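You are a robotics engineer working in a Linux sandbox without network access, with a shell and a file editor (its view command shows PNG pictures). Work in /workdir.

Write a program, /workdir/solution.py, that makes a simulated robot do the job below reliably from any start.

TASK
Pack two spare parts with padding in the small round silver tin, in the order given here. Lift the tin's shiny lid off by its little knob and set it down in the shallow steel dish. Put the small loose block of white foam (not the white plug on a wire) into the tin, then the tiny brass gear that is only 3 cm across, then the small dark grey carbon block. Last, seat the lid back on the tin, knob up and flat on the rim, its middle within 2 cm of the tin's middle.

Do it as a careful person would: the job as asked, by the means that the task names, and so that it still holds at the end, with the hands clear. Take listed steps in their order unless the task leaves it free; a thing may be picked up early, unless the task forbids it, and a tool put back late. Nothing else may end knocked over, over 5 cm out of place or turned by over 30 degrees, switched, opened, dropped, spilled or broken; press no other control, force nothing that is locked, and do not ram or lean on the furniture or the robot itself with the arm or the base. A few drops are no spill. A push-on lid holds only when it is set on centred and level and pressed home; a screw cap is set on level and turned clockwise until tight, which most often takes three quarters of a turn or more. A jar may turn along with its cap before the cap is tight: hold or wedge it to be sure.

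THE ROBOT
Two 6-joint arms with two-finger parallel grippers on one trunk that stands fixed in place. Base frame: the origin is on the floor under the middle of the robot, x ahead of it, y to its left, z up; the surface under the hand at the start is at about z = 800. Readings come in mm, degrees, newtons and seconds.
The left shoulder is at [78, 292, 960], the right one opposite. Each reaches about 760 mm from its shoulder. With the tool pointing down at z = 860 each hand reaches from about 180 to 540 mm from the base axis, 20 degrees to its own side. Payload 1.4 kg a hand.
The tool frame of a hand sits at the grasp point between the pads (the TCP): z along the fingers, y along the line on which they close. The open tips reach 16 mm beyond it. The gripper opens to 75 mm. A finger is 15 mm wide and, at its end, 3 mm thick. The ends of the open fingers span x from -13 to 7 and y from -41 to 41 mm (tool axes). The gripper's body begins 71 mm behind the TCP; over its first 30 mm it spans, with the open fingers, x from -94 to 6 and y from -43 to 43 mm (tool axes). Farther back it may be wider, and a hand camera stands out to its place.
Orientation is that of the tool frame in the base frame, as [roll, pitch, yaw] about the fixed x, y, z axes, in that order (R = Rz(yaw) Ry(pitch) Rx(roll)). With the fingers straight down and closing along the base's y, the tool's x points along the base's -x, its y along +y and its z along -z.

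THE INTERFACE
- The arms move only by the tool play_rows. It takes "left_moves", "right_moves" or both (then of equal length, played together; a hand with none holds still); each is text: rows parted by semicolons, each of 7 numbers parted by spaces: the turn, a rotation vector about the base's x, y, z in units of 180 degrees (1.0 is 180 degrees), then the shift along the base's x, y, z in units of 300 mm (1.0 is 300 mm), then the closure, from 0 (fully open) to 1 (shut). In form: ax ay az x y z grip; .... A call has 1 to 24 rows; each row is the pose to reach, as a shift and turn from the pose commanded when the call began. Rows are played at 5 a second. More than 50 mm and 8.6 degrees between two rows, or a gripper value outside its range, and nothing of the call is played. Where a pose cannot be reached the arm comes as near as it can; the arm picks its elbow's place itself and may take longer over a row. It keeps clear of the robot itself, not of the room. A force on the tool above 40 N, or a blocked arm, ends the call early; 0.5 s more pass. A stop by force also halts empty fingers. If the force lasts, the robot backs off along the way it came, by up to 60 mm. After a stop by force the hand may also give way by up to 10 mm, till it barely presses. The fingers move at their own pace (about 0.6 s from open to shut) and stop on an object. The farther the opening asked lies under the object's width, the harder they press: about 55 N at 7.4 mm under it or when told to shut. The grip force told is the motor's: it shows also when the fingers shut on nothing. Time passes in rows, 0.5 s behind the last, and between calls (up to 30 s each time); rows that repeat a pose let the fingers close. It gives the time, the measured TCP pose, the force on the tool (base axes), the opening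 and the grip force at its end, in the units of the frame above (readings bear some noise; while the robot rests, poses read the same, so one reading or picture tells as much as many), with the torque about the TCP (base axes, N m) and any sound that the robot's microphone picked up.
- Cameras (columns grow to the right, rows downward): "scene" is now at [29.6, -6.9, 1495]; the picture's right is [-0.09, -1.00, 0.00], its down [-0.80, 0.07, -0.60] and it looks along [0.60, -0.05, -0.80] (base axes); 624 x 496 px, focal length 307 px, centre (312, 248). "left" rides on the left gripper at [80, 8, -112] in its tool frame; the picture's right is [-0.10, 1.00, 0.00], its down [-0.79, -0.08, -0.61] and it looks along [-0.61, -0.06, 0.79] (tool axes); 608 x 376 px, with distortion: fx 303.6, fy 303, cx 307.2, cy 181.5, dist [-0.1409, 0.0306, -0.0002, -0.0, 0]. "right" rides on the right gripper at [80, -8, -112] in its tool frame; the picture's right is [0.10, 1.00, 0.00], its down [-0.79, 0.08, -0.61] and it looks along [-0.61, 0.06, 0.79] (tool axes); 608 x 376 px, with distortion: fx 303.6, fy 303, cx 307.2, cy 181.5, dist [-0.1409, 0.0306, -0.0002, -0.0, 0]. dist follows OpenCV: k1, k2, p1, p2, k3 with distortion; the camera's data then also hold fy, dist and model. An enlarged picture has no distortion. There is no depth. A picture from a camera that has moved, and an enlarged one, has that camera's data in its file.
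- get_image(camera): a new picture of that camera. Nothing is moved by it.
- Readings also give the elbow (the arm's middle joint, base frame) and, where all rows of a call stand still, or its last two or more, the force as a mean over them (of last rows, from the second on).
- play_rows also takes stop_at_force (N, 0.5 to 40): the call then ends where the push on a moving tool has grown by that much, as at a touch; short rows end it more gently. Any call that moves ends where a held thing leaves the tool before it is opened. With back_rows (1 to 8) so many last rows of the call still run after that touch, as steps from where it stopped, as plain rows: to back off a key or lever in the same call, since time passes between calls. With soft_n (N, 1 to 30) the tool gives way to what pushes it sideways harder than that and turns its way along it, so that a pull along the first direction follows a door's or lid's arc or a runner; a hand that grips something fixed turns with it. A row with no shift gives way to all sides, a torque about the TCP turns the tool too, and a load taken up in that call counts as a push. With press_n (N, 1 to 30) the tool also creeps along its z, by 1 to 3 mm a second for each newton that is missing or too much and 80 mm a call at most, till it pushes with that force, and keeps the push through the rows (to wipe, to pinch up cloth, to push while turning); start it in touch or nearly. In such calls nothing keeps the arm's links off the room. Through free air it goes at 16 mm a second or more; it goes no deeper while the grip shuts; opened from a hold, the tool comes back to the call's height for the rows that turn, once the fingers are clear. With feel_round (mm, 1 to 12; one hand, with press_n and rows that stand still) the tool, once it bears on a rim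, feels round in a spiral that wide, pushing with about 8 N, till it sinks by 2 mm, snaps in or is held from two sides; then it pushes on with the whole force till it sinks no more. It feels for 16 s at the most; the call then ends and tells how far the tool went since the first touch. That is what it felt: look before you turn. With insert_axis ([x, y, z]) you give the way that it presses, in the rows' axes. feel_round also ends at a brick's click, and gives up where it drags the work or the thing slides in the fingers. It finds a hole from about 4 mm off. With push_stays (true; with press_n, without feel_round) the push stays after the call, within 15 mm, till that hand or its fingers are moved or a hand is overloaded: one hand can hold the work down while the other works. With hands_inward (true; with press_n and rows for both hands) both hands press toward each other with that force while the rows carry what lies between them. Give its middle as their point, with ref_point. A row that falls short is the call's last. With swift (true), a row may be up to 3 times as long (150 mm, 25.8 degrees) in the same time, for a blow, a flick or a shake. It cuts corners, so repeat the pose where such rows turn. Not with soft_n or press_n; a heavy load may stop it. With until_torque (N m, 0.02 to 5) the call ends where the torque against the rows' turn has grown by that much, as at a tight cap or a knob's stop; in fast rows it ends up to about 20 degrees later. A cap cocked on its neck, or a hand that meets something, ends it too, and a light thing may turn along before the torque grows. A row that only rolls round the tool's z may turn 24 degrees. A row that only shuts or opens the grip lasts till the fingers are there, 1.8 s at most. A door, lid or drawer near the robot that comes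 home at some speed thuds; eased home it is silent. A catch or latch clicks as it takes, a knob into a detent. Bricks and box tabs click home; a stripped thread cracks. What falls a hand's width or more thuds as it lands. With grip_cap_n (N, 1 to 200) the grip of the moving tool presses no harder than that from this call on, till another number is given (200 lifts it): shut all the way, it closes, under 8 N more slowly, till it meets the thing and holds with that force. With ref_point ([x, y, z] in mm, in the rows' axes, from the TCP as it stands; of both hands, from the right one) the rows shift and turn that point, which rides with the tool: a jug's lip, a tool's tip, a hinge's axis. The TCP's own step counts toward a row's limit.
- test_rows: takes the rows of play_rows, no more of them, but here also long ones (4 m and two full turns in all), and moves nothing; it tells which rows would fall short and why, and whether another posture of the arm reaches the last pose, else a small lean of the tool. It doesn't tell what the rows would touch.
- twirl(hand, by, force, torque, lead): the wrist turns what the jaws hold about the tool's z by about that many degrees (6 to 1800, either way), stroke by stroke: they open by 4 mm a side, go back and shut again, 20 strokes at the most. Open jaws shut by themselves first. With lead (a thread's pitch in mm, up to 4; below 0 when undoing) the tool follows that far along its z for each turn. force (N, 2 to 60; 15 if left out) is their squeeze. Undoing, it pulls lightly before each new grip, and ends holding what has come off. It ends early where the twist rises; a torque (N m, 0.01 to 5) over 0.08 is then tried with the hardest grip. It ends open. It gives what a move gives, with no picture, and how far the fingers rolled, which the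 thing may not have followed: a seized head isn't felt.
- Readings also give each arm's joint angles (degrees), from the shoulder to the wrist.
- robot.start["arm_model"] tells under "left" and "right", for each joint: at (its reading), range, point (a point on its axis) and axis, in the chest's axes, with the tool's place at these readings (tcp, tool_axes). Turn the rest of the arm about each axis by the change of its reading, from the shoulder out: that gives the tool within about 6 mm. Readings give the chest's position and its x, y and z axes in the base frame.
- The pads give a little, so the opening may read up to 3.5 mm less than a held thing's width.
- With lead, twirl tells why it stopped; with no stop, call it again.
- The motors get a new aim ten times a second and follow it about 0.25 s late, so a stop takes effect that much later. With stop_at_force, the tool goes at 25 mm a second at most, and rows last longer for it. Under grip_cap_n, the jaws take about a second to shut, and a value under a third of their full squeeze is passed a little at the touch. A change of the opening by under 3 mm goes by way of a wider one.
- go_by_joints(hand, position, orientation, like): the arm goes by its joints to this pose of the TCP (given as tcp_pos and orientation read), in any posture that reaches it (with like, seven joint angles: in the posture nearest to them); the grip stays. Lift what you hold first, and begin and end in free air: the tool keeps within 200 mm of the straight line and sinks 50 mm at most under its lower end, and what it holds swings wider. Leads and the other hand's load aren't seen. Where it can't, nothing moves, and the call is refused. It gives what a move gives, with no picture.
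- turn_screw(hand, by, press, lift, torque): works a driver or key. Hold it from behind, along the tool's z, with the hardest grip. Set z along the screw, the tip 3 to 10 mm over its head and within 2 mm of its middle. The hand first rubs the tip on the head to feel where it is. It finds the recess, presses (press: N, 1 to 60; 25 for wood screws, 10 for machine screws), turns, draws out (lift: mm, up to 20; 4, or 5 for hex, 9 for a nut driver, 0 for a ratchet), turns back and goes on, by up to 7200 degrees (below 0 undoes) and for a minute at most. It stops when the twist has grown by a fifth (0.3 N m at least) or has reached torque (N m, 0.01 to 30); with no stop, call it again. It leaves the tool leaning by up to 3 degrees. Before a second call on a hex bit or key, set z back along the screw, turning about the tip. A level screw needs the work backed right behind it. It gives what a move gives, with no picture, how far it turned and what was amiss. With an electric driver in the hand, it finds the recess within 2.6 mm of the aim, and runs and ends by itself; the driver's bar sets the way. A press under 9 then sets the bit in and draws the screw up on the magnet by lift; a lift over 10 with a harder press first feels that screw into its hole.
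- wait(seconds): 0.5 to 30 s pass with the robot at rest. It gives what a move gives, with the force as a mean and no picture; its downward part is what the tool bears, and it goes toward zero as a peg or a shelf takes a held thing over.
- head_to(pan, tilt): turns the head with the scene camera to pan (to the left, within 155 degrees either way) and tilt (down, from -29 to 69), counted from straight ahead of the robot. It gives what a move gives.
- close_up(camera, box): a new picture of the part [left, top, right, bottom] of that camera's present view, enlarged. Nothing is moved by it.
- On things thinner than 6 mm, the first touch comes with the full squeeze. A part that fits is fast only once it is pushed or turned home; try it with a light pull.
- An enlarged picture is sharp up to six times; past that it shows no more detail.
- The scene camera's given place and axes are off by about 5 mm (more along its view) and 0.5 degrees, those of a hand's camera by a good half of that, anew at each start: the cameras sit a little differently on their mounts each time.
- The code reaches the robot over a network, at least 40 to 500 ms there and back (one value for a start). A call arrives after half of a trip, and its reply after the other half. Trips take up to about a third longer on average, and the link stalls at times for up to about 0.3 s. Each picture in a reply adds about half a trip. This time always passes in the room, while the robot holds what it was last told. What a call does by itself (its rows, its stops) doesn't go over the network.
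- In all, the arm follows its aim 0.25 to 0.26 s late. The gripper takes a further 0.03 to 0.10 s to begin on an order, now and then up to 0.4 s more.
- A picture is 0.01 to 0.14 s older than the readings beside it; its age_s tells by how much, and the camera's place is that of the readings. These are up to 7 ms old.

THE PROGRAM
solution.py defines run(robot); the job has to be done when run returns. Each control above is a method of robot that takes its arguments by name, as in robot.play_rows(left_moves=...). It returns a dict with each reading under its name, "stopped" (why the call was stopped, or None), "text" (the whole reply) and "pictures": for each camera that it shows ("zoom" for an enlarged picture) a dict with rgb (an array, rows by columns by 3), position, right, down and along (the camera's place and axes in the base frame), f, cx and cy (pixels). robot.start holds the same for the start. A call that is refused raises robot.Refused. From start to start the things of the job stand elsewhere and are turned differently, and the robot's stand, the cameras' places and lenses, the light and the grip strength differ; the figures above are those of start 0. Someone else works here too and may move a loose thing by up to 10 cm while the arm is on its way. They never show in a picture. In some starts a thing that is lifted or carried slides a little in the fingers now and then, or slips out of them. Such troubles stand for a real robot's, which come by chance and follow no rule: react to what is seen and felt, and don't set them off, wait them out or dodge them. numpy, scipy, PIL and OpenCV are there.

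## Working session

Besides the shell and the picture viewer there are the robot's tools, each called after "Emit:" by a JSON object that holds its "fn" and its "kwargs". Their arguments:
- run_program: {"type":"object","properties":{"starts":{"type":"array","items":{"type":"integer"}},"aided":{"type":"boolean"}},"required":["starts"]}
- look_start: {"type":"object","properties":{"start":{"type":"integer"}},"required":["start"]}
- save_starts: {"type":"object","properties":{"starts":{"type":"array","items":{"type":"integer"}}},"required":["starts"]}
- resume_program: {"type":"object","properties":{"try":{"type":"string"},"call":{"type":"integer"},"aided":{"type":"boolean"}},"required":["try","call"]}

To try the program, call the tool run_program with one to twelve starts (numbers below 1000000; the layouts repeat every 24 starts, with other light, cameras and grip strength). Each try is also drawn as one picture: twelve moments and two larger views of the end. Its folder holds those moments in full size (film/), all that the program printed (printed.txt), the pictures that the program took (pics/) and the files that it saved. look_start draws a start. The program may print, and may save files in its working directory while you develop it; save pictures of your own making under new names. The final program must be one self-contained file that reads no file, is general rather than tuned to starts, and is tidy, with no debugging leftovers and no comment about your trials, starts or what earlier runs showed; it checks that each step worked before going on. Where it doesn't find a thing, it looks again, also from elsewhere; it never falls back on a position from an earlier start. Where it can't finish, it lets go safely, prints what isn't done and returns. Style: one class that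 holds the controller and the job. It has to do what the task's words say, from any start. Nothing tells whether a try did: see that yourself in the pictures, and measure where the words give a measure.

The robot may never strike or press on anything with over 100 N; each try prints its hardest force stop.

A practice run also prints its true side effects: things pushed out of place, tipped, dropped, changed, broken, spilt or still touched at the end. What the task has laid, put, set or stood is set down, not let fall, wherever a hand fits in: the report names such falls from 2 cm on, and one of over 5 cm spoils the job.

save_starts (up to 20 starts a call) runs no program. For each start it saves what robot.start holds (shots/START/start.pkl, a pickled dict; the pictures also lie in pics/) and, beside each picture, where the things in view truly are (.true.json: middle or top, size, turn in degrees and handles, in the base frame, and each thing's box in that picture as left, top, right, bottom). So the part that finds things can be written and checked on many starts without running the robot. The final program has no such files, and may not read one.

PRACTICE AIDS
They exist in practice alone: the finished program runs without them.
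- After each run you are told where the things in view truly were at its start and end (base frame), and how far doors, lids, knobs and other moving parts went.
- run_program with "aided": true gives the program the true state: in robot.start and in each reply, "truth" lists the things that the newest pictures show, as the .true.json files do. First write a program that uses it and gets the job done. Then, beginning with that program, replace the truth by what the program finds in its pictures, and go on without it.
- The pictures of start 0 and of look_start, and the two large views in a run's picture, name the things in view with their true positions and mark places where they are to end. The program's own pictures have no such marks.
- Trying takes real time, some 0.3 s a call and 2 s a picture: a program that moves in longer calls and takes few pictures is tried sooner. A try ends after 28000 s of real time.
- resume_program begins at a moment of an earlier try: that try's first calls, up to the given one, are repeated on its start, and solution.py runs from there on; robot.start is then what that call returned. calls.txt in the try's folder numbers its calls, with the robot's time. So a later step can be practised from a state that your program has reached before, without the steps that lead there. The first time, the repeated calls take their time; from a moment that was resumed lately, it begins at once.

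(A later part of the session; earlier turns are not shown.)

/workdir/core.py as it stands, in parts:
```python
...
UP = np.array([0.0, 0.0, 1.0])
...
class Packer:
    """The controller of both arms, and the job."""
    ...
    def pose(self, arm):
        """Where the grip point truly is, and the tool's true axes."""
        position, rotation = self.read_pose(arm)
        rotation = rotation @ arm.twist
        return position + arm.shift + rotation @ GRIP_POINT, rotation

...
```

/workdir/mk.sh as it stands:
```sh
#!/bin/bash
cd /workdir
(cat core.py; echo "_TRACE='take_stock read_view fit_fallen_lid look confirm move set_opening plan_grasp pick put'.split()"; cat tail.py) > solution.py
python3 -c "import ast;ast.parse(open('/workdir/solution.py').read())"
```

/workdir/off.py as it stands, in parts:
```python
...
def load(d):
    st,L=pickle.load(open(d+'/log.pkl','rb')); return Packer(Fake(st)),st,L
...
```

```bash
cd /workdir && cp core.py core_v8.py && ./mk.sh && cat >> solution.py <<'EOF'

_pick0 = Packer.pick
def _pick(self, thing, vessel):
    arm = _pick0(self, thing, vessel)
    arm.load.foot = arm.load.foot + self.pose(arm)[1].T @ UP * {'lid': 15, 'foam block': 11, 'brass gear': 8, 'carbon block': 7}[thing.name]
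    return arm
Packer.pick = _pick
EOF
```

```text
(no output)
```

Emit:
{"fn": "run_program", "kwargs": {"starts": [105,115], "aided": true}}

```text
start 105: the program ran to its end; ended at 363 s after 170 calls; force stops 0; side effects: none; picture: runs/024_start105/film.png
truly, at the start (base frame, mm): plug middle [410.0, 0.0, 853.0], turned -180.0 degrees; steel parts dish middle [550.0, -30.0, 821.0], turned 180.0 degrees; foam piece middle [375.0, -139.0, 809.0]; dross tin middle [410.0, 0.0, 820.0], turned -180.0 degrees; brass pinion middle [410.0, 67.0, 806.0], turned 92.0 degrees; worm gearbox middle [417.0, -269.0, 859.0], turned -164.0 degrees; output shaft middle [396.0, -212.0, 850.0], turned to -0.0 degrees (shut -2.0, open 2.0); worm gearbox middle [413.0, -453.0, 859.0], turned -80.0 degrees; output shaft middle [414.0, -457.0, 850.0], turned to 0.0 degrees (shut -2.0, open 2.0); output shaft middle [332.0, -511.0, 850.0], turned to -0.0 degrees (shut -2.0, open 2.0); output shaft middle [519.0, -276.0, 850.0], turned to -0.0 degrees (shut -2.0, open 2.0); worm gearbox middle [541.0, -333.0, 859.0], turned -162.0 degrees; worm gearbox middle [321.0, -571.0, 859.0], turned 166.0 degrees; worm gearbox middle [575.0, -207.0, 859.0], turned -178.0 degrees; output shaft middle [569.0, -146.0, 850.0], turned to -0.0 degrees (shut -2.0, open 2.0); gear motor middle [445.0, -576.0, 922.0], turned -172.0 degrees
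truly, at the end (base frame, mm): plug middle [417.0, 3.0, 853.0], turned -177.0 degrees; steel parts dish middle [550.0, -30.0, 821.0], turned 180.0 degrees; foam piece middle [426.0, 12.0, 813.0]; dross tin middle [416.0, 1.0, 820.0], turned -178.0 degrees; brass pinion middle [410.0, -6.0, 810.0], turned 89.0 degrees; carbon brush middle [415.0, 1.0, 824.0], turned 51.0 degrees; worm gearbox middle [417.0, -269.0, 859.0], turned -164.0 degrees; output shaft middle [396.0, -212.0, 850.0], turned to -0.0 degrees (shut -2.0, open 2.0); worm gearbox middle [413.0, -453.0, 859.0], turned -80.0 degrees; output shaft middle [332.0, -511.0, 850.0], turned to -0.0 degrees (shut -2.0, open 2.0); output shaft middle [414.0, -457.0, 850.0], turned to 0.0 degrees (shut -2.0, open 2.0); worm gearbox middle [321.0, -571.0, 859.0], turned 166.0 degrees; output shaft middle [519.0, -276.0, 850.0], turned to -0.0 degrees (shut -2.0, open 2.0); worm gearbox middle [541.0, -333.0, 859.0], turned -162.0 degrees; gear motor middle [445.0, -576.0, 922.0], turned -172.0 degrees; worm gearbox middle [575.0, -207.0, 859.0], turned -178.0 degrees
truly, parts that move: output shaft turns from -2 (shut) to 2 (open) degrees: -0 at the start, -0 to -0 on the way, -0 at the end; output shaft turns from -2 (shut) to 2 (open) degrees: 0 at the start, 0 to 0 on the way, 0 at the end; output shaft turns from -2 (shut) to 2 (open) degrees: -0 at the start, -0 to -0 on the way, -0 at the end; output shaft turns from -2 (shut) to 2 (open) degrees: -0 at the start, -0 to -0 on the way, -0 at the end; output shaft turns from -2 (shut) to 2 (open) degrees: -0 at the start, -0 to -0 on the way, -0 at the end; output shaft turns from -2 (shut) to 2 (open) degrees: -0 at the start, -0 to -0 on the way, -0 at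 the end; output shaft turns from -2 (shut) to 2 (open) degrees: -0 at the start, -0 to -0 on the way, -0 at the end
The foam, the gear and the carbon block are in the tin, and the lid is on.

start 115: the program ran to its end; ended at 353 s after 172 calls; force stops 0; side effects: none; picture: runs/024_start115/film.png
truly, at the start (base frame, mm): plug middle [460.0, 0.0, 853.0], turned -180.0 degrees; steel parts dish middle [600.0, -30.0, 821.0], turned 180.0 degrees; foam piece middle [425.0, -139.0, 809.0]; dross tin middle [460.0, 0.0, 820.0], turned -180.0 degrees; brass pinion middle [541.0, 208.0, 806.0], turned -48.0 degrees; carbon brush middle [489.0, 96.0, 804.0], turned -50.0 degrees; worm gearbox middle [467.0, -269.0, 859.0], turned -164.0 degrees; output shaft middle [446.0, -212.0, 850.0], turned to -0.0 degrees (shut -2.0, open 2.0); worm gearbox middle [463.0, -453.0, 859.0], turned -80.0 degrees; output shaft middle [464.0, -457.0, 850.0], turned to 0.0 degrees (shut -2.0, open 2.0); output shaft middle [382.0, -511.0, 850.0], turned to -0.0 degrees (shut -2.0, open 2.0); output shaft middle [569.0, -276.0, 850.0], turned to -0.0 degrees (shut -2.0, open 2.0); worm gearbox middle [371.0, -571.0, 859.0], turned 166.0 degrees; worm gearbox middle [591.0, -333.0, 859.0], turned -162.0 degrees; worm gearbox middle [625.0, -207.0, 859.0], turned -178.0 degrees; output shaft middle [619.0, -146.0, 850.0], turned to -0.0 degrees (shut -2.0, open 2.0)
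truly, at the end (base frame, mm): plug middle [460.0, -2.0, 853.0], turned -165.0 degrees; steel parts dish middle [600.0, -30.0, 821.0], turned -180.0 degrees; foam piece middle [452.0, -20.0, 813.0]; dross tin middle [459.0, -4.0, 820.0], turned 173.0 degrees; brass pinion middle [465.0, 0.0, 810.0], turned -149.0 degrees; carbon brush middle [461.0, -8.0, 824.0], turned -130.0 degrees; worm gearbox middle [467.0, -269.0, 859.0], turned -164.0 degrees; output shaft middle [446.0, -212.0, 850.0], turned to -0.0 degrees (shut -2.0, open 2.0); output shaft middle [382.0, -511.0, 850.0], turned to -0.0 degrees (shut -2.0, open 2.0); worm gearbox middle [463.0, -453.0, 859.0], turned -80.0 degrees; output shaft middle [464.0, -457.0, 850.0], turned to 0.0 degrees (shut -2.0, open 2.0); worm gearbox middle [371.0, -571.0, 859.0], turned 166.0 degrees; output shaft middle [569.0, -276.0, 850.0], turned to -0.0 degrees (shut -2.0, open 2.0); worm gearbox middle [591.0, -333.0, 859.0], turned -162.0 degrees; gear motor middle [495.0, -576.0, 922.0], turned -172.0 degrees; worm gearbox middle [625.0, -207.0, 859.0], turned -178.0 degrees
truly, parts that move: output shaft turns from -2 (shut) to 2 (open) degrees: -0 at the start, -0 to -0 on the way, -0 at the end; output shaft turns from -2 (shut) to 2 (open) degrees: 0 at the start, 0 to 0 on the way, 0 at the end; output shaft turns from -2 (shut) to 2 (open) degrees: -0 at the start, -0 to -0 on the way, -0 at the end; output shaft turns from -2 (shut) to 2 (open) degrees: -0 at the start, -0 to -0 on the way, -0 at the end; output shaft turns from -2 (shut) to 2 (open) degrees: -0 at the start, -0 to -0 on the way, -0 at the end; output shaft turns from -2 (shut) to 2 (open) degrees: -0 at the start, -0 to -0 on the way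, -0 at the end; output shaft turns from -2 (shut) to 2 (open) degrees: -0 at the start, -0 to -0 on the way, -0 at the end
The foam, the gear and the carbon block are in the tin, and the lid is on.
```

```bash
cd /workdir && for s in 105 115; do awk '/ put\(/{f=1; print $3} f&&/set_opening/{print q; print p; f=0} f&&/move\(/{q=p; p=$0}' runs/024_start$s/log.txt | sed -E 's/, /,/g; s/ +/ /g' | cut -c1-120; grep "plan_grasp(bras\|confirm(.*gear" runs/024_start$s/log.txt | sed -E 's/, /,/g; s/ +/ /g' | cut -c1-170; done
```

```text
put(right,dish)
 41 80 move(right,[568.5,-40.4,859.8],12.00) err=[-0.9,0.19,-0.81] op=18.9 ff=38.0 F=[2.8,0.6,2.8]
 42 82 move(right,[568.5,-40.4,823.8]) err=[0.1,0.1,12.4] op=18.9 ff=38.1 F=[6.2,2.9,6.9]
put(left,tin)
 70 146 move(left,[436.6,0.0,809.4]) err=[2.6,-3.3,6.8] op=7.2 ff=3.1 F=[0.6,-2.1,3.1]
 71 148 move(left,[437.5,1.1,805.6]) err=[2.4,-4.4,9.7] op=7.2 ff=3.6 F=[-1.8,1.1,3.5]
put(right,tin)
 98 226 move(right,[426.7,-16.9,826.5]) err=[-0.29,0.92,0.11] op=28.6 ff=20.8 F=[1.0,1.4,-0.4]
 99 228 move(right,[426.2,-17.4,820.6]) err=[-1.42,-0.22,0.15] op=28.6 ff=20.1 F=[-1.9,-1.0,0.4]
put(left,tin)
129 292 move(left,[428.9,-14.5,831.3]) err=[0.68,-0.39,1.16] op=13.1 ff=16.2 F=[-0.1,0.3,1.6]
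130 294 move(left,[428.9,-14.5,825.3]) err=[0.6,-0.4,3.1] op=13.1 ff=16.6 F=[-0.5,1.0,1.4]
put(right,tin)
157 347 move(right,[434.2,-11.0,859.5],12.00) err=[0.31,0.42,2.72] op=18.8 ff=38.9 F=[-1.0,0.4,1.1]
158 349 move(right,[434.2,-11.0,849.5]) err=[0.3,1.1,8.3] op=18.8 ff=39.1 F=[0.8,0.2,6.0]
 84 163 plan_grasp(bras[426.0,55.5,800.0],tin[431.5,-11.1,800.0]) -> {arm=right point=[426.0,55.5,811.1] width=29.00 opening=47.00 pitch=15 axis=59.16 cost=13.22}
 88 202 confirm(right,brass gear) -> [0.0,0.0,0.0] fit=[426.0,55.5,800.0]0.00 score=0.80
 91 207 confirm(right,brass gear) -> [-0.5,-0.5,0.0] fit=[425.5,55.0,800.0]0.00 score=0.82
put(right,dish)
 42 81 move(right,[597.2,-25.5,821.2]) err=[0.3,1.5,7.9] op=19.8 ff=37.8 F=[1.9,1.5,3.9]
 43 82 move(right,[597.2,-25.5,813.2]) err=[1.0,2.3,15.0] op=19.8 ff=37.7 F=[4.1,3.3,7.0]
put(left,tin)
 70 147 move(left,[446.3,-9.0,806.8]) err=[0.9,-1.3,7.2] op=6.9 ff=4.1 F=[0.7,-0.2,2.0]
 71 149 move(left,[445.5,-10.1,803.0]) err=[2.4,-0.9,10.1] op=6.9 ff=4.0 F=[2.0,0.2,4.4]
put(left,tin)
100 223 move(left,[453.2,2.7,829.8]) err=[2.7,-4.0,5.2] op=28.9 ff=21.0 F=[-5.8,4.3,-0.7]
101 224 move(left,[453.6,4.1,824.0]) err=[3.6,-3.3,6.4] op=28.9 ff=21.5 F=[-3.3,3.1,0.4]
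put(left,tin)
129 285 move(left,[457.9,2.1,829.5]) err=[2.54,-1.66,0.95] op=13.0 ff=16.4 F=[0.9,-0.5,1.2]
130 286 move(left,[457.9,2.1,823.5]) err=[2.83,-2.17,2.66] op=13.0 ff=16.4 F=[-6.5,4.0,-0.3]
put(right,tin)
159 338 move(right,[454.9,-2.0,846.7]) err=[0.7,0.7,7.6] op=19.7 ff=38.1 F=[0.0,-0.1,5.6]
160 339 move(right,[454.9,-2.0,838.7]) err=[1.2,1.9,15.4] op=19.7 ff=38.1 F=[0.4,0.3,9.3]
 85 164 plan_grasp(bras[538.0,210.0,800.0],tin[451.8,-0.2,800.0]) -> {arm=left point=[538.0,210.0,811.7] width=29.00 opening=47.00 pitch=22 axis=-10.67 cost=14.77}
 89 197 confirm(left,brass gear) -> [0.0,0.0,0.0] fit=[538.0,210.0,800.0]0.00 score=0.81
 92 201 confirm(left,brass gear) -> [-0.5,0.0,0.0] fit=[537.5,210.0,800.0]0.00 score=0.82
```

```bash
cd /workdir && ./mk.sh && tail -3 solution.py | cut -c1-100
```

```text
        _L.append(_tb.format_exc()); _print(_tb.format_exc()[-300:])
    open('log.txt', 'w').write('\n'.join(str(l) for l in _L) + '\n')
    _pk.dump(_M, open('moves.pkl', 'wb')); _pk.dump((robot.start, _LOG), open('log.pkl', 'wb'))
```

Emit:
{"fn": "run_program", "kwargs": {"starts": [116,117,118,119,120,121,122,123,124,125,126,127]}}

```text
start 116: the program ran to its end; ended at 348 s after 166 calls; force stops 0; side effects: none; picture: runs/025_start116/film.png
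truly, at the start (base frame, mm): plug middle [360.0, -50.0, 853.0], turned 180.0 degrees; steel parts dish middle [500.0, -80.0, 821.0], turned 180.0 degrees; foam piece middle [325.0, -189.0, 809.0]; dross tin middle [360.0, -50.0, 820.0], turned 180.0 degrees; brass pinion middle [261.0, 135.0, 806.0], turned -16.0 degrees; carbon brush middle [321.0, 171.0, 804.0], turned -153.0 degrees; output shaft middle [346.0, -262.0, 850.0], turned to -0.0 degrees (shut -2.0, open 2.0); worm gearbox middle [366.0, -319.0, 859.0], turned -164.0 degrees; output shaft middle [519.0, -196.0, 850.0], turned to -0.0 degrees (shut -2.0, open 2.0); output shaft middle [468.0, -326.0, 850.0], turned to -0.0 degrees (shut -2.0, open 2.0); worm gearbox middle [525.0, -257.0, 859.0], turned -178.0 degrees; worm gearbox middle [491.0, -383.0, 859.0], turned -162.0 degrees; white connector middle [576.0, -182.0, 808.0], turned -108.0 degrees; worm gearbox middle [363.0, -504.0, 859.0], turned -80.0 degrees; output shaft middle [364.0, -507.0, 850.0], turned to 0.0 degrees (shut -2.0, open 2.0); worm gearbox middle [671.0, -247.0, 859.0], turned 168.0 degrees
truly, at the end (base frame, mm): plug middle [361.0, -52.0, 853.0], turned -178.0 degrees; steel parts dish middle [500.0, -80.0, 821.0], turned 180.0 degrees; foam piece middle [349.0, -64.0, 814.0]; dross tin middle [362.0, -52.0, 820.0], turned 179.0 degrees; worm gearbox middle [366.0, -319.0, 859.0], turned -164.0 degrees; output shaft middle [346.0, -262.0, 850.0], turned to -0.0 degrees (shut -2.0, open 2.0); worm gearbox middle [363.0, -504.0, 859.0], turned -80.0 degrees; output shaft middle [364.0, -507.0, 850.0], turned to 0.0 degrees (shut -2.0, open 2.0); output shaft middle [468.0, -326.0, 850.0], turned to -0.0 degrees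 (shut -2.0, open 2.0); worm gearbox middle [491.0, -383.0, 859.0], turned -162.0 degrees; output shaft middle [282.0, -561.0, 850.0], turned to -0.0 degrees (shut -2.0, open 2.0); worm gearbox middle [525.0, -257.0, 859.0], turned -178.0 degrees; worm gearbox middle [271.0, -621.0, 859.0], turned 166.0 degrees; output shaft middle [519.0, -196.0, 850.0], turned to -0.0 degrees (shut -2.0, open 2.0); gear motor middle [394.0, -627.0, 922.0], turned -172.0 degrees; output shaft middle [607.0, -310.0, 850.0], turned to -0.0 degrees (shut -2.0, open 2.0)
truly, parts that move: output shaft turns from -2 (shut) to 2 (open) degrees: -0 at the start, -0 to -0 on the way, -0 at the end; output shaft turns from -2 (shut) to 2 (open) degrees: -0 at the start, -0 to -0 on the way, -0 at the end; output shaft turns from -2 (shut) to 2 (open) degrees: -0 at the start, -0 to -0 on the way, -0 at the end; output shaft turns from -2 (shut) to 2 (open) degrees: 0 at the start, 0 to 0 on the way, 0 at the end; output shaft turns from -2 (shut) to 2 (open) degrees: -0 at the start, -0 to -0 on the way, -0 at the end; output shaft turns from -2 (shut) to 2 (open) degrees: -0 at the start, -0 to -0 on the way, -0 at the end; output shaft turns from -2 (shut) to 2 (open) degrees: -0 at the start, -0 to -0 on the way, -0 at the end; output shaft turns from -2 (shut) to 2 (open) degrees: -0 at the start, -0 to -0 on the way, -0 at the end
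The foam, the gear and the carbon block are in the tin, and the lid is on.

start 117: the program ran to its end; ended at 385 s after 185 calls; force stops 0; side effects: none; picture: runs/025_start117/film.png
truly, at the start (base frame, mm): plug middle [410.0, 0.0, 853.0], turned 180.0 degrees; steel parts dish middle [550.0, -30.0, 821.0], turned 180.0 degrees; foam piece middle [375.0, -139.0, 809.0]; dross tin middle [410.0, 0.0, 820.0], turned 180.0 degrees; brass pinion middle [353.0, 229.0, 806.0], turned 87.0 degrees; carbon brush middle [541.0, 149.0, 804.0], turned 130.0 degrees; output shaft middle [396.0, -212.0, 850.0], turned to -0.0 degrees (shut -2.0, open 2.0); worm gearbox middle [416.0, -269.0, 859.0], turned -164.0 degrees; output shaft middle [569.0, -146.0, 850.0], turned to -0.0 degrees (shut -2.0, open 2.0); output shaft middle [518.0, -276.0, 850.0], turned to -0.0 degrees (shut -2.0, open 2.0); worm gearbox middle [575.0, -207.0, 859.0], turned -178.0 degrees; worm gearbox middle [541.0, -333.0, 859.0], turned -162.0 degrees; worm gearbox middle [413.0, -454.0, 859.0], turned -80.0 degrees; output shaft middle [414.0, -457.0, 850.0], turned to 0.0 degrees (shut -2.0, open 2.0); white connector middle [626.0, -132.0, 808.0], turned -108.0 degrees
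truly, at the end (base frame, mm): plug middle [411.0, 0.0, 853.0], turned -179.0 degrees; steel parts dish middle [550.0, -30.0, 821.0], turned 180.0 degrees; foam piece middle [425.0, 12.0, 813.0]; dross tin middle [412.0, 1.0, 820.0], turned -179.0 degrees; brass pinion middle [405.0, -6.0, 810.0], turned 59.0 degrees; carbon brush middle [408.0, 2.0, 820.0], turned 140.0 degrees; worm gearbox middle [416.0, -269.0, 859.0], turned -164.0 degrees; output shaft middle [396.0, -212.0, 850.0], turned to -0.0 degrees (shut -2.0, open 2.0); worm gearbox middle [413.0, -454.0, 859.0], turned -80.0 degrees; output shaft middle [414.0, -457.0, 850.0], turned to 0.0 degrees (shut -2.0, open 2.0); output shaft middle [332.0, -511.0, 850.0], turned to -0.0 degrees (shut -2.0, open 2.0); worm gearbox middle [321.0, -571.0, 859.0], turned 166.0 degrees; output shaft middle [518.0, -276.0, 850.0], turned to -0.0 degrees (shut -2.0, open 2.0); worm gearbox middle [541.0, -333.0, 859.0], turned -162.0 degrees; gear motor middle [444.0, -577.0, 922.0], turned -172.0 degrees; worm gearbox middle [575.0, -207.0, 859.0], turned -178.0 degrees
truly, parts that move: output shaft turns from -2 (shut) to 2 (open) degrees: -0 at the start, -0 to -0 on the way, -0 at the end; output shaft turns from -2 (shut) to 2 (open) degrees: -0 at the start, -0 to -0 on the way, -0 at the end; output shaft turns from -2 (shut) to 2 (open) degrees: -0 at the start, -0 to -0 on the way, -0 at the end; output shaft turns from -2 (shut) to 2 (open) degrees: 0 at the start, 0 to 0 on the way, 0 at the end; output shaft turns from -2 (shut) to 2 (open) degrees: -0 at the start, -0 to -0 on the way, -0 at the end; output shaft turns from -2 (shut) to 2 (open) degrees: -0 at the start, -0 to -0 on the way, -0 at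 the end; output shaft turns from -2 (shut) to 2 (open) degrees: -0 at the start, -0 to -0 on the way, -0 at the end
Setback: the brass gear is no longer where it was seen.
The foam, the gear and the carbon block are in the tin, and the lid is on.

start 118: the program ran to its end; ended at 347 s after 164 calls; force stops 0; side effects: none; picture: runs/025_start118/film.png
truly, at the start (base frame, mm): plug middle [360.0, -50.0, 853.0], turned 180.0 degrees; steel parts dish middle [496.0, -59.0, 821.0], turned -89.0 degrees; foam piece middle [325.0, -189.0, 809.0]; dross tin middle [360.0, -50.0, 820.0], turned 180.0 degrees; brass pinion middle [401.0, 70.0, 806.0], turned 98.0 degrees; carbon brush middle [447.0, 150.0, 804.0], turned -65.0 degrees; output shaft middle [346.0, -262.0, 850.0], turned to -0.0 degrees (shut -2.0, open 2.0); worm gearbox middle [366.0, -319.0, 859.0], turned -164.0 degrees; output shaft middle [519.0, -196.0, 850.0], turned to -0.0 degrees (shut -2.0, open 2.0); worm gearbox middle [525.0, -257.0, 859.0], turned -178.0 degrees; worm gearbox middle [491.0, -383.0, 859.0], turned -162.0 degrees; shaft sleeve middle [594.0, 297.0, 820.0], turned -71.0 degrees; shaft sleeve middle [595.0, 362.0, 820.0], turned -93.0 degrees; white connector middle [576.0, -182.0, 808.0], turned -108.0 degrees; worm gearbox middle [363.0, -504.0, 859.0], turned -80.0 degrees; output shaft middle [364.0, -507.0, 850.0], turned to 0.0 degrees (shut -2.0, open 2.0)
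truly, at the end (base frame, mm): plug middle [359.0, -50.0, 853.0], turned -178.0 degrees; steel parts dish middle [496.0, -59.0, 821.0], turned -89.0 degrees; foam piece middle [347.0, -57.0, 813.0]; dross tin middle [361.0, -50.0, 820.0], turned 180.0 degrees; brass pinion middle [369.0, -44.0, 810.0], turned 89.0 degrees; carbon brush middle [364.0, -54.0, 820.0], turned -75.0 degrees; worm gearbox middle [366.0, -319.0, 859.0], turned -164.0 degrees; output shaft middle [346.0, -262.0, 850.0], turned to -0.0 degrees (shut -2.0, open 2.0); worm gearbox middle [363.0, -504.0, 859.0], turned -80.0 degrees; output shaft middle [364.0, -507.0, 850.0], turned to 0.0 degrees (shut -2.0, open 2.0); output shaft middle [468.0, -326.0, 850.0], turned to -0.0 degrees (shut -2.0, open 2.0); output shaft middle [282.0, -561.0, 850.0], turned to -0.0 degrees (shut -2.0, open 2.0); worm gearbox middle [491.0, -383.0, 859.0], turned -162.0 degrees; worm gearbox middle [271.0, -621.0, 859.0], turned 166.0 degrees; worm gearbox middle [525.0, -257.0, 859.0], turned -178.0 degrees; gear motor middle [394.0, -627.0, 922.0], turned -172.0 degrees
truly, parts that move: output shaft turns from -2 (shut) to 2 (open) degrees: -0 at the start, -0 to -0 on the way, -0 at the end; output shaft turns from -2 (shut) to 2 (open) degrees: -0 at the start, -0 to -0 on the way, -0 at the end; output shaft turns from -2 (shut) to 2 (open) degrees: 0 at the start, 0 to 0 on the way, 0 at the end; output shaft turns from -2 (shut) to 2 (open) degrees: -0 at the start, -0 to -0 on the way, -0 at the end; output shaft turns from -2 (shut) to 2 (open) degrees: -0 at the start, -0 to -0 on the way, -0 at the end; output shaft turns from -2 (shut) to 2 (open) degrees: -0 at the start, -0 to -0 on the way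, -0 at the end
The foam, the gear and the carbon block are in the tin, and the lid is on.

start 119: the program ran to its end; ended at 504 s after 205 calls; force stops 0; side effects: none; picture: runs/025_start119/film.png
truly, at the start (base frame, mm): plug middle [410.0, 0.0, 853.0], turned -180.0 degrees; steel parts dish middle [550.0, -30.0, 821.0], turned 180.0 degrees; foam piece middle [375.0, -139.0, 809.0]; dross tin middle [410.0, 0.0, 820.0], turned -180.0 degrees; brass pinion middle [474.0, 185.0, 806.0], turned 152.0 degrees; carbon brush middle [442.0, 127.0, 804.0], turned 176.0 degrees; output shaft middle [396.0, -212.0, 850.0], turned to -0.0 degrees (shut -2.0, open 2.0); worm gearbox middle [417.0, -269.0, 859.0], turned -164.0 degrees; output shaft middle [519.0, -276.0, 850.0], turned to -0.0 degrees (shut -2.0, open 2.0); output shaft middle [569.0, -146.0, 850.0], turned to -0.0 degrees (shut -2.0, open 2.0); worm gearbox middle [575.0, -207.0, 859.0], turned -178.0 degrees; worm gearbox middle [541.0, -333.0, 859.0], turned -162.0 degrees; worm gearbox middle [413.0, -453.0, 859.0], turned -80.0 degrees; output shaft middle [414.0, -457.0, 850.0], turned to 0.0 degrees (shut -2.0, open 2.0); white connector middle [626.0, -132.0, 808.0], turned -108.0 degrees; output shaft middle [332.0, -511.0, 850.0], turned to -0.0 degrees (shut -2.0, open 2.0)
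truly, at the end (base frame, mm): plug middle [409.0, -2.0, 853.0], turned -178.0 degrees; steel parts dish middle [550.0, -30.0, 821.0], turned -180.0 degrees; foam piece middle [398.0, -11.0, 814.0]; dross tin middle [410.0, 0.0, 820.0], turned -180.0 degrees; brass pinion middle [417.0, 4.0, 810.0], turned -154.0 degrees; carbon brush middle [411.0, -1.0, 824.0], turned -143.0 degrees; worm gearbox middle [417.0, -269.0, 859.0], turned -164.0 degrees; worm gearbox middle [413.0, -453.0, 859.0], turned -80.0 degrees; output shaft middle [332.0, -511.0, 850.0], turned to -0.0 degrees (shut -2.0, open 2.0); output shaft middle [396.0, -212.0, 850.0], turned to -0.0 degrees (shut -2.0, open 2.0); output shaft middle [414.0, -457.0, 850.0], turned to 0.0 degrees (shut -2.0, open 2.0); worm gearbox middle [321.0, -571.0, 859.0], turned 166.0 degrees; output shaft middle [519.0, -276.0, 850.0], turned to -0.0 degrees (shut -2.0, open 2.0); worm gearbox middle [541.0, -333.0, 859.0], turned -162.0 degrees; gear motor middle [445.0, -576.0, 922.0], turned -172.0 degrees; worm gearbox middle [575.0, -207.0, 859.0], turned -178.0 degrees
truly, parts that move: output shaft turns from -2 (shut) to 2 (open) degrees: -0 at the start, -0 to -0 on the way, -0 at the end; output shaft turns from -2 (shut) to 2 (open) degrees: -0 at the start, -0 to -0 on the way, -0 at the end; output shaft turns from -2 (shut) to 2 (open) degrees: -0 at the start, -0 to -0 on the way, -0 at the end; output shaft turns from -2 (shut) to 2 (open) degrees: 0 at the start, 0 to 0 on the way, 0 at the end; output shaft turns from -2 (shut) to 2 (open) degrees: -0 at the start, -0 to -0 on the way, -0 at the end; output shaft turns from -2 (shut) to 2 (open) degrees: -0 at the start, -0 to -0 on the way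, -0 at the end; output shaft turns from -2 (shut) to 2 (open) degrees: -0 at the start, -0 to -0 on the way, -0 at the end
Setback: the brass gear slipped out of the fingers.
Setback: the brass gear slipped out of the fingers.
The foam, the gear and the carbon block are in the tin, and the lid is on.

start 120: the program ran to its end; ended at 368 s after 183 calls; force stops 0; side effects: none; picture: runs/025_start120/film.png
truly, at the start (base frame, mm): plug middle [410.0, 0.0, 853.0], turned -180.0 degrees; steel parts dish middle [550.0, -30.0, 821.0], turned 180.0 degrees; foam piece middle [375.0, -139.0, 809.0]; dross tin middle [410.0, 0.0, 820.0], turned -180.0 degrees; brass pinion middle [381.0, 223.0, 806.0], turned 38.0 degrees; carbon brush middle [499.0, 203.0, 804.0], turned -120.0 degrees; worm gearbox middle [417.0, -269.0, 859.0], turned -164.0 degrees; output shaft middle [396.0, -212.0, 850.0], turned to -0.0 degrees (shut -2.0, open 2.0); worm gearbox middle [413.0, -453.0, 859.0], turned -80.0 degrees; output shaft middle [414.0, -457.0, 850.0], turned to 0.0 degrees (shut -2.0, open 2.0); output shaft middle [332.0, -511.0, 850.0], turned to -0.0 degrees (shut -2.0, open 2.0); output shaft middle [519.0, -276.0, 850.0], turned to -0.0 degrees (shut -2.0, open 2.0); worm gearbox middle [541.0, -333.0, 859.0], turned -162.0 degrees; worm gearbox middle [321.0, -571.0, 859.0], turned 166.0 degrees; worm gearbox middle [575.0, -207.0, 859.0], turned -178.0 degrees; output shaft middle [569.0, -146.0, 850.0], turned to -0.0 degrees (shut -2.0, open 2.0)
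truly, at the end (base frame, mm): plug middle [406.0, -2.0, 853.0], turned -177.0 degrees; steel parts dish middle [550.0, -30.0, 821.0], turned -180.0 degrees; foam piece middle [396.0, -17.0, 813.0]; dross tin middle [407.0, -3.0, 820.0], turned 177.0 degrees; brass pinion middle [410.0, 2.0, 810.0], turned 95.0 degrees; carbon brush middle [406.0, -2.0, 823.0], turned -133.0 degrees; worm gearbox middle [417.0, -269.0, 859.0], turned -164.0 degrees; worm gearbox middle [413.0, -453.0, 859.0], turned -80.0 degrees; output shaft middle [332.0, -511.0, 850.0], turned to -0.0 degrees (shut -2.0, open 2.0); output shaft middle [396.0, -212.0, 850.0], turned to -0.0 degrees (shut -2.0, open 2.0); output shaft middle [414.0, -457.0, 850.0], turned to 0.0 degrees (shut -2.0, open 2.0); worm gearbox middle [321.0, -571.0, 859.0], turned 166.0 degrees; output shaft middle [519.0, -276.0, 850.0], turned to -0.0 degrees (shut -2.0, open 2.0); worm gearbox middle [541.0, -333.0, 859.0], turned -162.0 degrees; gear motor middle [445.0, -576.0, 922.0], turned -172.0 degrees; worm gearbox middle [575.0, -207.0, 859.0], turned -178.0 degrees
truly, parts that move: output shaft turns from -2 (shut) to 2 (open) degrees: -0 at the start, -0 to -0 on the way, -0 at the end; output shaft turns from -2 (shut) to 2 (open) degrees: 0 at the start, 0 to 0 on the way, 0 at the end; output shaft turns from -2 (shut) to 2 (open) degrees: -0 at the start, -0 to -0 on the way, -0 at the end; output shaft turns from -2 (shut) to 2 (open) degrees: -0 at the start, -0 to -0 on the way, -0 at the end; output shaft turns from -2 (shut) to 2 (open) degrees: -0 at the start, -0 to -0 on the way, -0 at the end; output shaft turns from -2 (shut) to 2 (open) degrees: -0 at the start, -0 to -0 on the way,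 -0 at the end; output shaft turns from -2 (shut) to 2 (open) degrees: -0 at the start, -0 to -0 on the way, -0 at the end
Setback: the brass gear is no longer where it was seen.
The foam, the gear and the carbon block are in the tin, and the lid is on.

start 121: the program ran to its end; ended at 318 s after 168 calls; force stops 0; side effects: none; picture: runs/025_start121/film.png
truly, at the start (base frame, mm): plug middle [410.0, -50.0, 853.0], turned 180.0 degrees; steel parts dish middle [550.0, -80.0, 821.0], turned 180.0 degrees; foam piece middle [375.0, -189.0, 809.0]; dross tin middle [410.0, -50.0, 820.0], turned 180.0 degrees; brass pinion middle [338.0, -30.0, 806.0], turned 153.0 degrees; carbon brush middle [508.0, 72.0, 804.0], turned 44.0 degrees; output shaft middle [396.0, -262.0, 850.0], turned to -0.0 degrees (shut -2.0, open 2.0); worm gearbox middle [416.0, -319.0, 859.0], turned -164.0 degrees; output shaft middle [569.0, -196.0, 850.0], turned to -0.0 degrees (shut -2.0, open 2.0); worm gearbox middle [575.0, -257.0, 859.0], turned -178.0 degrees; worm gearbox middle [541.0, -383.0, 859.0], turned -162.0 degrees; worm gearbox middle [413.0, -504.0, 859.0], turned -80.0 degrees; shaft sleeve middle [644.0, 297.0, 820.0], turned -71.0 degrees; output shaft middle [414.0, -507.0, 850.0], turned to 0.0 degrees (shut -2.0, open 2.0); shaft sleeve middle [645.0, 362.0, 820.0], turned -93.0 degrees; white connector middle [626.0, -182.0, 808.0], turned -108.0 degrees
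truly, at the end (base frame, mm): plug middle [401.0, -48.0, 853.0], turned -179.0 degrees; steel parts dish middle [550.0, -80.0, 821.0], turned 180.0 degrees; foam piece middle [387.0, -55.0, 813.0]; dross tin middle [402.0, -47.0, 820.0], turned 165.0 degrees; carbon brush middle [407.0, -44.0, 823.0], turned 37.0 degrees; worm gearbox middle [416.0, -319.0, 859.0], turned -164.0 degrees; output shaft middle [396.0, -262.0, 850.0], turned to -0.0 degrees (shut -2.0, open 2.0); worm gearbox middle [413.0, -504.0, 859.0], turned -80.0 degrees; output shaft middle [414.0, -507.0, 850.0], turned to 0.0 degrees (shut -2.0, open 2.0); output shaft middle [332.0, -561.0, 850.0], turned to -0.0 degrees (shut -2.0, open 2.0); output shaft middle [518.0, -326.0, 850.0], turned to -0.0 degrees (shut -2.0, open 2.0); worm gearbox middle [541.0, -383.0, 859.0], turned -162.0 degrees; worm gearbox middle [321.0, -621.0, 859.0], turned 166.0 degrees; worm gearbox middle [575.0, -257.0, 859.0], turned -178.0 degrees; gear motor middle [444.0, -627.0, 922.0], turned -172.0 degrees; output shaft middle [569.0, -196.0, 850.0], turned to -0.0 degrees (shut -2.0, open 2.0)
truly, parts that move: output shaft turns from -2 (shut) to 2 (open) degrees: -0 at the start, -0 to -0 on the way, -0 at the end; output shaft turns from -2 (shut) to 2 (open) degrees: -0 at the start, -0 to -0 on the way, -0 at the end; output shaft turns from -2 (shut) to 2 (open) degrees: 0 at the start, 0 to 0 on the way, 0 at the end; output shaft turns from -2 (shut) to 2 (open) degrees: -0 at the start, -0 to -0 on the way, -0 at the end; output shaft turns from -2 (shut) to 2 (open) degrees: -0 at the start, -0 to -0 on the way, -0 at the end; output shaft turns from -2 (shut) to 2 (open) degrees: -0 at the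 start, -0 to -0 on the way, -0 at the end; output shaft turns from -2 (shut) to 2 (open) degrees: -0 at the start, -0 to -0 on the way, -0 at the end
The foam, the gear and the carbon block are in the tin, and the lid is on.

start 122: the program ran to its end; ended at 367 s after 164 calls; force stops 0; side effects: none; picture: runs/025_start122/film.png
truly, at the start (base frame, mm): plug middle [410.0, 0.0, 853.0], turned 180.0 degrees; steel parts dish middle [550.0, -30.0, 821.0], turned 180.0 degrees; foam piece middle [375.0, -139.0, 809.0]; dross tin middle [410.0, 0.0, 820.0], turned 180.0 degrees; brass pinion middle [335.0, 29.0, 806.0], turned -172.0 degrees; carbon brush middle [392.0, 216.0, 804.0], turned 118.0 degrees; output shaft middle [396.0, -212.0, 850.0], turned to -0.0 degrees (shut -2.0, open 2.0); worm gearbox middle [416.0, -269.0, 859.0], turned -164.0 degrees; output shaft middle [518.0, -276.0, 850.0], turned to -0.0 degrees (shut -2.0, open 2.0); output shaft middle [569.0, -146.0, 850.0], turned to -0.0 degrees (shut -2.0, open 2.0); worm gearbox middle [575.0, -207.0, 859.0], turned -178.0 degrees; worm gearbox middle [541.0, -333.0, 859.0], turned -162.0 degrees; worm gearbox middle [413.0, -454.0, 859.0], turned -80.0 degrees; output shaft middle [414.0, -457.0, 850.0], turned to 0.0 degrees (shut -2.0, open 2.0); output shaft middle [332.0, -511.0, 850.0], turned to -0.0 degrees (shut -2.0, open 2.0); white connector middle [626.0, -132.0, 808.0], turned -108.0 degrees
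truly, at the end (base frame, mm): plug middle [412.0, -2.0, 853.0], turned -178.0 degrees; steel parts dish middle [550.0, -30.0, 821.0], turned 180.0 degrees; foam piece middle [401.0, -12.0, 813.0]; dross tin middle [412.0, 1.0, 820.0], turned 178.0 degrees; brass pinion middle [420.0, 2.0, 810.0], turned -126.0 degrees; carbon brush middle [412.0, 0.0, 823.0], turned -178.0 degrees; worm gearbox middle [416.0, -269.0, 859.0], turned -164.0 degrees; output shaft middle [396.0, -212.0, 850.0], turned to -0.0 degrees (shut -2.0, open 2.0); worm gearbox middle [413.0, -454.0, 859.0], turned -80.0 degrees; output shaft middle [414.0, -457.0, 850.0], turned to 0.0 degrees (shut -2.0, open 2.0); output shaft middle [332.0, -511.0, 850.0], turned to -0.0 degrees (shut -2.0, open 2.0); output shaft middle [518.0, -276.0, 850.0], turned to -0.0 degrees (shut -2.0, open 2.0); worm gearbox middle [321.0, -571.0, 859.0], turned 166.0 degrees; worm gearbox middle [541.0, -333.0, 859.0], turned -162.0 degrees; gear motor middle [444.0, -577.0, 922.0], turned -172.0 degrees; worm gearbox middle [575.0, -207.0, 859.0], turned -178.0 degrees
truly, parts that move: output shaft turns from -2 (shut) to 2 (open) degrees: -0 at the start, -0 to -0 on the way, -0 at the end; output shaft turns from -2 (shut) to 2 (open) degrees: -0 at the start, -0 to -0 on the way, -0 at the end; output shaft turns from -2 (shut) to 2 (open) degrees: -0 at the start, -0 to -0 on the way, -0 at the end; output shaft turns from -2 (shut) to 2 (open) degrees: 0 at the start, 0 to 0 on the way, 0 at the end; output shaft turns from -2 (shut) to 2 (open) degrees: -0 at the start, -0 to -0 on the way, -0 at the end; output shaft turns from -2 (shut) to 2 (open) degrees: -0 at the start, -0 to -0 on the way, -0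 at the end; output shaft turns from -2 (shut) to 2 (open) degrees: -0 at the start, -0 to -0 on the way, -0 at the end
The foam, the gear and the carbon block are in the tin, and the lid is on.

start 123: the program ran to its end; ended at 366 s after 165 calls; force stops 0; side effects: none; picture: runs/025_start123/film.png
truly, at the start (base frame, mm): plug middle [410.0, 0.0, 853.0], turned -180.0 degrees; steel parts dish middle [550.0, -30.0, 821.0], turned 180.0 degrees; foam piece middle [375.0, -139.0, 809.0]; dross tin middle [410.0, 0.0, 820.0], turned -180.0 degrees; brass pinion middle [459.0, 160.0, 806.0], turned -142.0 degrees; carbon brush middle [532.0, 177.0, 804.0], turned 172.0 degrees; worm gearbox middle [417.0, -269.0, 859.0], turned -164.0 degrees; output shaft middle [396.0, -212.0, 850.0], turned to 0.0 degrees (shut -2.0, open 2.0); worm gearbox middle [413.0, -453.0, 859.0], turned -80.0 degrees; output shaft middle [414.0, -457.0, 850.0], turned to 0.0 degrees (shut -2.0, open 2.0); output shaft middle [332.0, -511.0, 850.0], turned to -0.0 degrees (shut -2.0, open 2.0); output shaft middle [519.0, -276.0, 850.0], turned to -0.0 degrees (shut -2.0, open 2.0); worm gearbox middle [541.0, -333.0, 859.0], turned -162.0 degrees; worm gearbox middle [321.0, -571.0, 859.0], turned 166.0 degrees; worm gearbox middle [575.0, -207.0, 859.0], turned -178.0 degrees; output shaft middle [569.0, -146.0, 850.0], turned to -0.0 degrees (shut -2.0, open 2.0)
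truly, at the end (base frame, mm): plug middle [409.0, 1.0, 853.0], turned -178.0 degrees; steel parts dish middle [550.0, -30.0, 821.0], turned 180.0 degrees; foam piece middle [421.0, 14.0, 813.0]; dross tin middle [411.0, 1.0, 820.0], turned 180.0 degrees; brass pinion middle [408.0, -5.0, 810.0], turned -73.0 degrees; carbon brush middle [406.0, -3.0, 823.0], turned -160.0 degrees; worm gearbox middle [417.0, -269.0, 859.0], turned -164.0 degrees; output shaft middle [396.0, -212.0, 850.0], turned to 0.0 degrees (shut -2.0, open 2.0); worm gearbox middle [413.0, -453.0, 859.0], turned -80.0 degrees; output shaft middle [332.0, -511.0, 850.0], turned to -0.0 degrees (shut -2.0, open 2.0); output shaft middle [414.0, -457.0, 850.0], turned to 0.0 degrees (shut -2.0, open 2.0); worm gearbox middle [321.0, -571.0, 859.0], turned 166.0 degrees; output shaft middle [519.0, -276.0, 850.0], turned to -0.0 degrees (shut -2.0, open 2.0); worm gearbox middle [541.0, -333.0, 859.0], turned -162.0 degrees; gear motor middle [445.0, -576.0, 922.0], turned -172.0 degrees; worm gearbox middle [575.0, -207.0, 859.0], turned -178.0 degrees
truly, parts that move: output shaft turns from -2 (shut) to 2 (open) degrees: 0 at the start, 0 to 0 on the way, 0 at the end; output shaft turns from -2 (shut) to 2 (open) degrees: 0 at the start, 0 to 0 on the way, 0 at the end; output shaft turns from -2 (shut) to 2 (open) degrees: -0 at the start, -0 to -0 on the way, -0 at the end; output shaft turns from -2 (shut) to 2 (open) degrees: -0 at the start, -0 to -0 on the way, -0 at the end; output shaft turns from -2 (shut) to 2 (open) degrees: -0 at the start, -0 to -0 on the way, -0 at the end; output shaft turns from -2 (shut) to 2 (open) degrees: -0 at the start, -0 to -0 on the way, -0 at the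 end; output shaft turns from -2 (shut) to 2 (open) degrees: -0 at the start, -0 to -0 on the way, -0 at the end
The foam, the gear and the carbon block are in the tin, and the lid is on.

start 124: the program ran to its end; ended at 332 s after 178 calls; force stops 0; side effects: none; picture: runs/025_start124/film.png
truly, at the start (base frame, mm): plug middle [410.0, 0.0, 853.0], turned -180.0 degrees; steel parts dish middle [550.0, -30.0, 821.0], turned 180.0 degrees; foam piece middle [375.0, -139.0, 809.0]; dross tin middle [410.0, 0.0, 820.0], turned -180.0 degrees; brass pinion middle [450.0, 169.0, 806.0], turned 133.0 degrees; carbon brush middle [523.0, 71.0, 804.0], turned 0.0 degrees; worm gearbox middle [417.0, -269.0, 859.0], turned -164.0 degrees; output shaft middle [396.0, -212.0, 850.0], turned to -0.0 degrees (shut -2.0, open 2.0); worm gearbox middle [413.0, -453.0, 859.0], turned -80.0 degrees; output shaft middle [414.0, -457.0, 850.0], turned to 0.0 degrees (shut -2.0, open 2.0); output shaft middle [332.0, -511.0, 850.0], turned to -0.0 degrees (shut -2.0, open 2.0); output shaft middle [519.0, -276.0, 850.0], turned to -0.0 degrees (shut -2.0, open 2.0); worm gearbox middle [541.0, -333.0, 859.0], turned -162.0 degrees; worm gearbox middle [321.0, -571.0, 859.0], turned 166.0 degrees; worm gearbox middle [575.0, -207.0, 859.0], turned -178.0 degrees; output shaft middle [569.0, -146.0, 850.0], turned to -0.0 degrees (shut -2.0, open 2.0)
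truly, at the end (base frame, mm): plug middle [407.0, 1.0, 853.0], turned -179.0 degrees; steel parts dish middle [550.0, -30.0, 821.0], turned 180.0 degrees; foam piece middle [397.0, -9.0, 813.0]; dross tin middle [409.0, 2.0, 820.0], turned 180.0 degrees; brass pinion middle [413.0, 13.0, 810.0], turned 24.0 degrees; carbon brush middle [409.0, 2.0, 820.0], turned -43.0 degrees; worm gearbox middle [417.0, -269.0, 859.0], turned -164.0 degrees; worm gearbox middle [413.0, -453.0, 859.0], turned -80.0 degrees; output shaft middle [332.0, -511.0, 850.0], turned to -0.0 degrees (shut -2.0, open 2.0); output shaft middle [414.0, -457.0, 850.0], turned to 0.0 degrees (shut -2.0, open 2.0); output shaft middle [396.0, -212.0, 850.0], turned to -0.0 degrees (shut -2.0, open 2.0); worm gearbox middle [321.0, -571.0, 859.0], turned 166.0 degrees; output shaft middle [519.0, -276.0, 850.0], turned to -0.0 degrees (shut -2.0, open 2.0); worm gearbox middle [541.0, -333.0, 859.0], turned -162.0 degrees; gear motor middle [445.0, -576.0, 922.0], turned -172.0 degrees; worm gearbox middle [575.0, -207.0, 859.0], turned -178.0 degrees
truly, parts that move: output shaft turns from -2 (shut) to 2 (open) degrees: -0 at the start, -0 to -0 on the way, -0 at the end; output shaft turns from -2 (shut) to 2 (open) degrees: 0 at the start, 0 to 0 on the way, 0 at the end; output shaft turns from -2 (shut) to 2 (open) degrees: -0 at the start, -0 to -0 on the way, -0 at the end; output shaft turns from -2 (shut) to 2 (open) degrees: -0 at the start, -0 to -0 on the way, -0 at the end; output shaft turns from -2 (shut) to 2 (open) degrees: -0 at the start, -0 to -0 on the way, -0 at the end; output shaft turns from -2 (shut) to 2 (open) degrees: -0 at the start, -0 to -0 on the way, -0 at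 the end; output shaft turns from -2 (shut) to 2 (open) degrees: -0 at the start, -0 to -0 on the way, -0 at the end
The foam, the gear and the carbon block are in the tin, and the lid is on.

start 125: the program ran to its end; ended at 396 s after 179 calls; force stops 0; side effects: none; picture: runs/025_start125/film.png
truly, at the start (base frame, mm): plug middle [460.0, 0.0, 853.0], turned -180.0 degrees; steel parts dish middle [595.0, 3.0, 821.0], turned 84.0 degrees; foam piece middle [425.0, -139.0, 809.0]; dross tin middle [460.0, 0.0, 820.0], turned -180.0 degrees; brass pinion middle [392.0, 239.0, 806.0], turned -92.0 degrees; carbon brush middle [619.0, 190.0, 804.0], turned 61.0 degrees; worm gearbox middle [467.0, -269.0, 859.0], turned -164.0 degrees; output shaft middle [446.0, -212.0, 850.0], turned to -0.0 degrees (shut -2.0, open 2.0); worm gearbox middle [463.0, -453.0, 859.0], turned -80.0 degrees; output shaft middle [464.0, -457.0, 850.0], turned to 0.0 degrees (shut -2.0, open 2.0); output shaft middle [382.0, -511.0, 850.0], turned to -0.0 degrees (shut -2.0, open 2.0); worm gearbox middle [371.0, -571.0, 859.0], turned 166.0 degrees; worm gearbox middle [591.0, -333.0, 859.0], turned -162.0 degrees; worm gearbox middle [625.0, -207.0, 859.0], turned -178.0 degrees; output shaft middle [619.0, -146.0, 850.0], turned to -0.0 degrees (shut -2.0, open 2.0); gear motor middle [495.0, -576.0, 922.0], turned -172.0 degrees
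truly, at the end (base frame, mm): plug middle [460.0, -1.0, 853.0], turned 179.0 degrees; steel parts dish middle [595.0, 3.0, 821.0], turned 84.0 degrees; foam piece middle [448.0, -11.0, 813.0]; dross tin middle [459.0, 0.0, 820.0], turned 179.0 degrees; brass pinion middle [463.0, 8.0, 810.0], turned 165.0 degrees; carbon brush middle [469.0, 2.0, 822.0], turned 28.0 degrees; worm gearbox middle [467.0, -269.0, 859.0], turned -164.0 degrees; output shaft middle [382.0, -511.0, 850.0], turned to -0.0 degrees (shut -2.0, open 2.0); output shaft middle [446.0, -212.0, 850.0], turned to -0.0 degrees (shut -2.0, open 2.0); worm gearbox middle [463.0, -453.0, 859.0], turned -80.0 degrees; output shaft middle [464.0, -457.0, 850.0], turned to 0.0 degrees (shut -2.0, open 2.0); worm gearbox middle [371.0, -571.0, 859.0], turned 166.0 degrees; output shaft middle [569.0, -276.0, 850.0], turned to -0.0 degrees (shut -2.0, open 2.0); worm gearbox middle [591.0, -333.0, 859.0], turned -162.0 degrees; gear motor middle [495.0, -576.0, 922.0], turned -172.0 degrees; worm gearbox middle [625.0, -207.0, 859.0], turned -178.0 degrees
truly, parts that move: output shaft turns from -2 (shut) to 2 (open) degrees: -0 at the start, -0 to -0 on the way, -0 at the end; output shaft turns from -2 (shut) to 2 (open) degrees: 0 at the start, 0 to 0 on the way, 0 at the end; output shaft turns from -2 (shut) to 2 (open) degrees: -0 at the start, -0 to -0 on the way, -0 at the end; output shaft turns from -2 (shut) to 2 (open) degrees: -0 at the start, -0 to -0 on the way, -0 at the end; output shaft turns from -2 (shut) to 2 (open) degrees: -0 at the start, -0 to -0 on the way, -0 at the end; output shaft turns from -2 (shut) to 2 (open) degrees: -0 at the start, -0 to -0 on the way, -0 at the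 end; output shaft turns from -2 (shut) to 2 (open) degrees: -0 at the start, -0 to -0 on the way, -0 at the end; output shaft turns from -2 (shut) to 2 (open) degrees: -0 at the start, -0 to -0 on the way, -0 at the end
The foam, the gear and the carbon block are in the tin, and the lid is on.

start 126: the program ran to its end; ended at 388 s after 201 calls; force stops 0; side effects: none; picture: runs/025_start126/film.png
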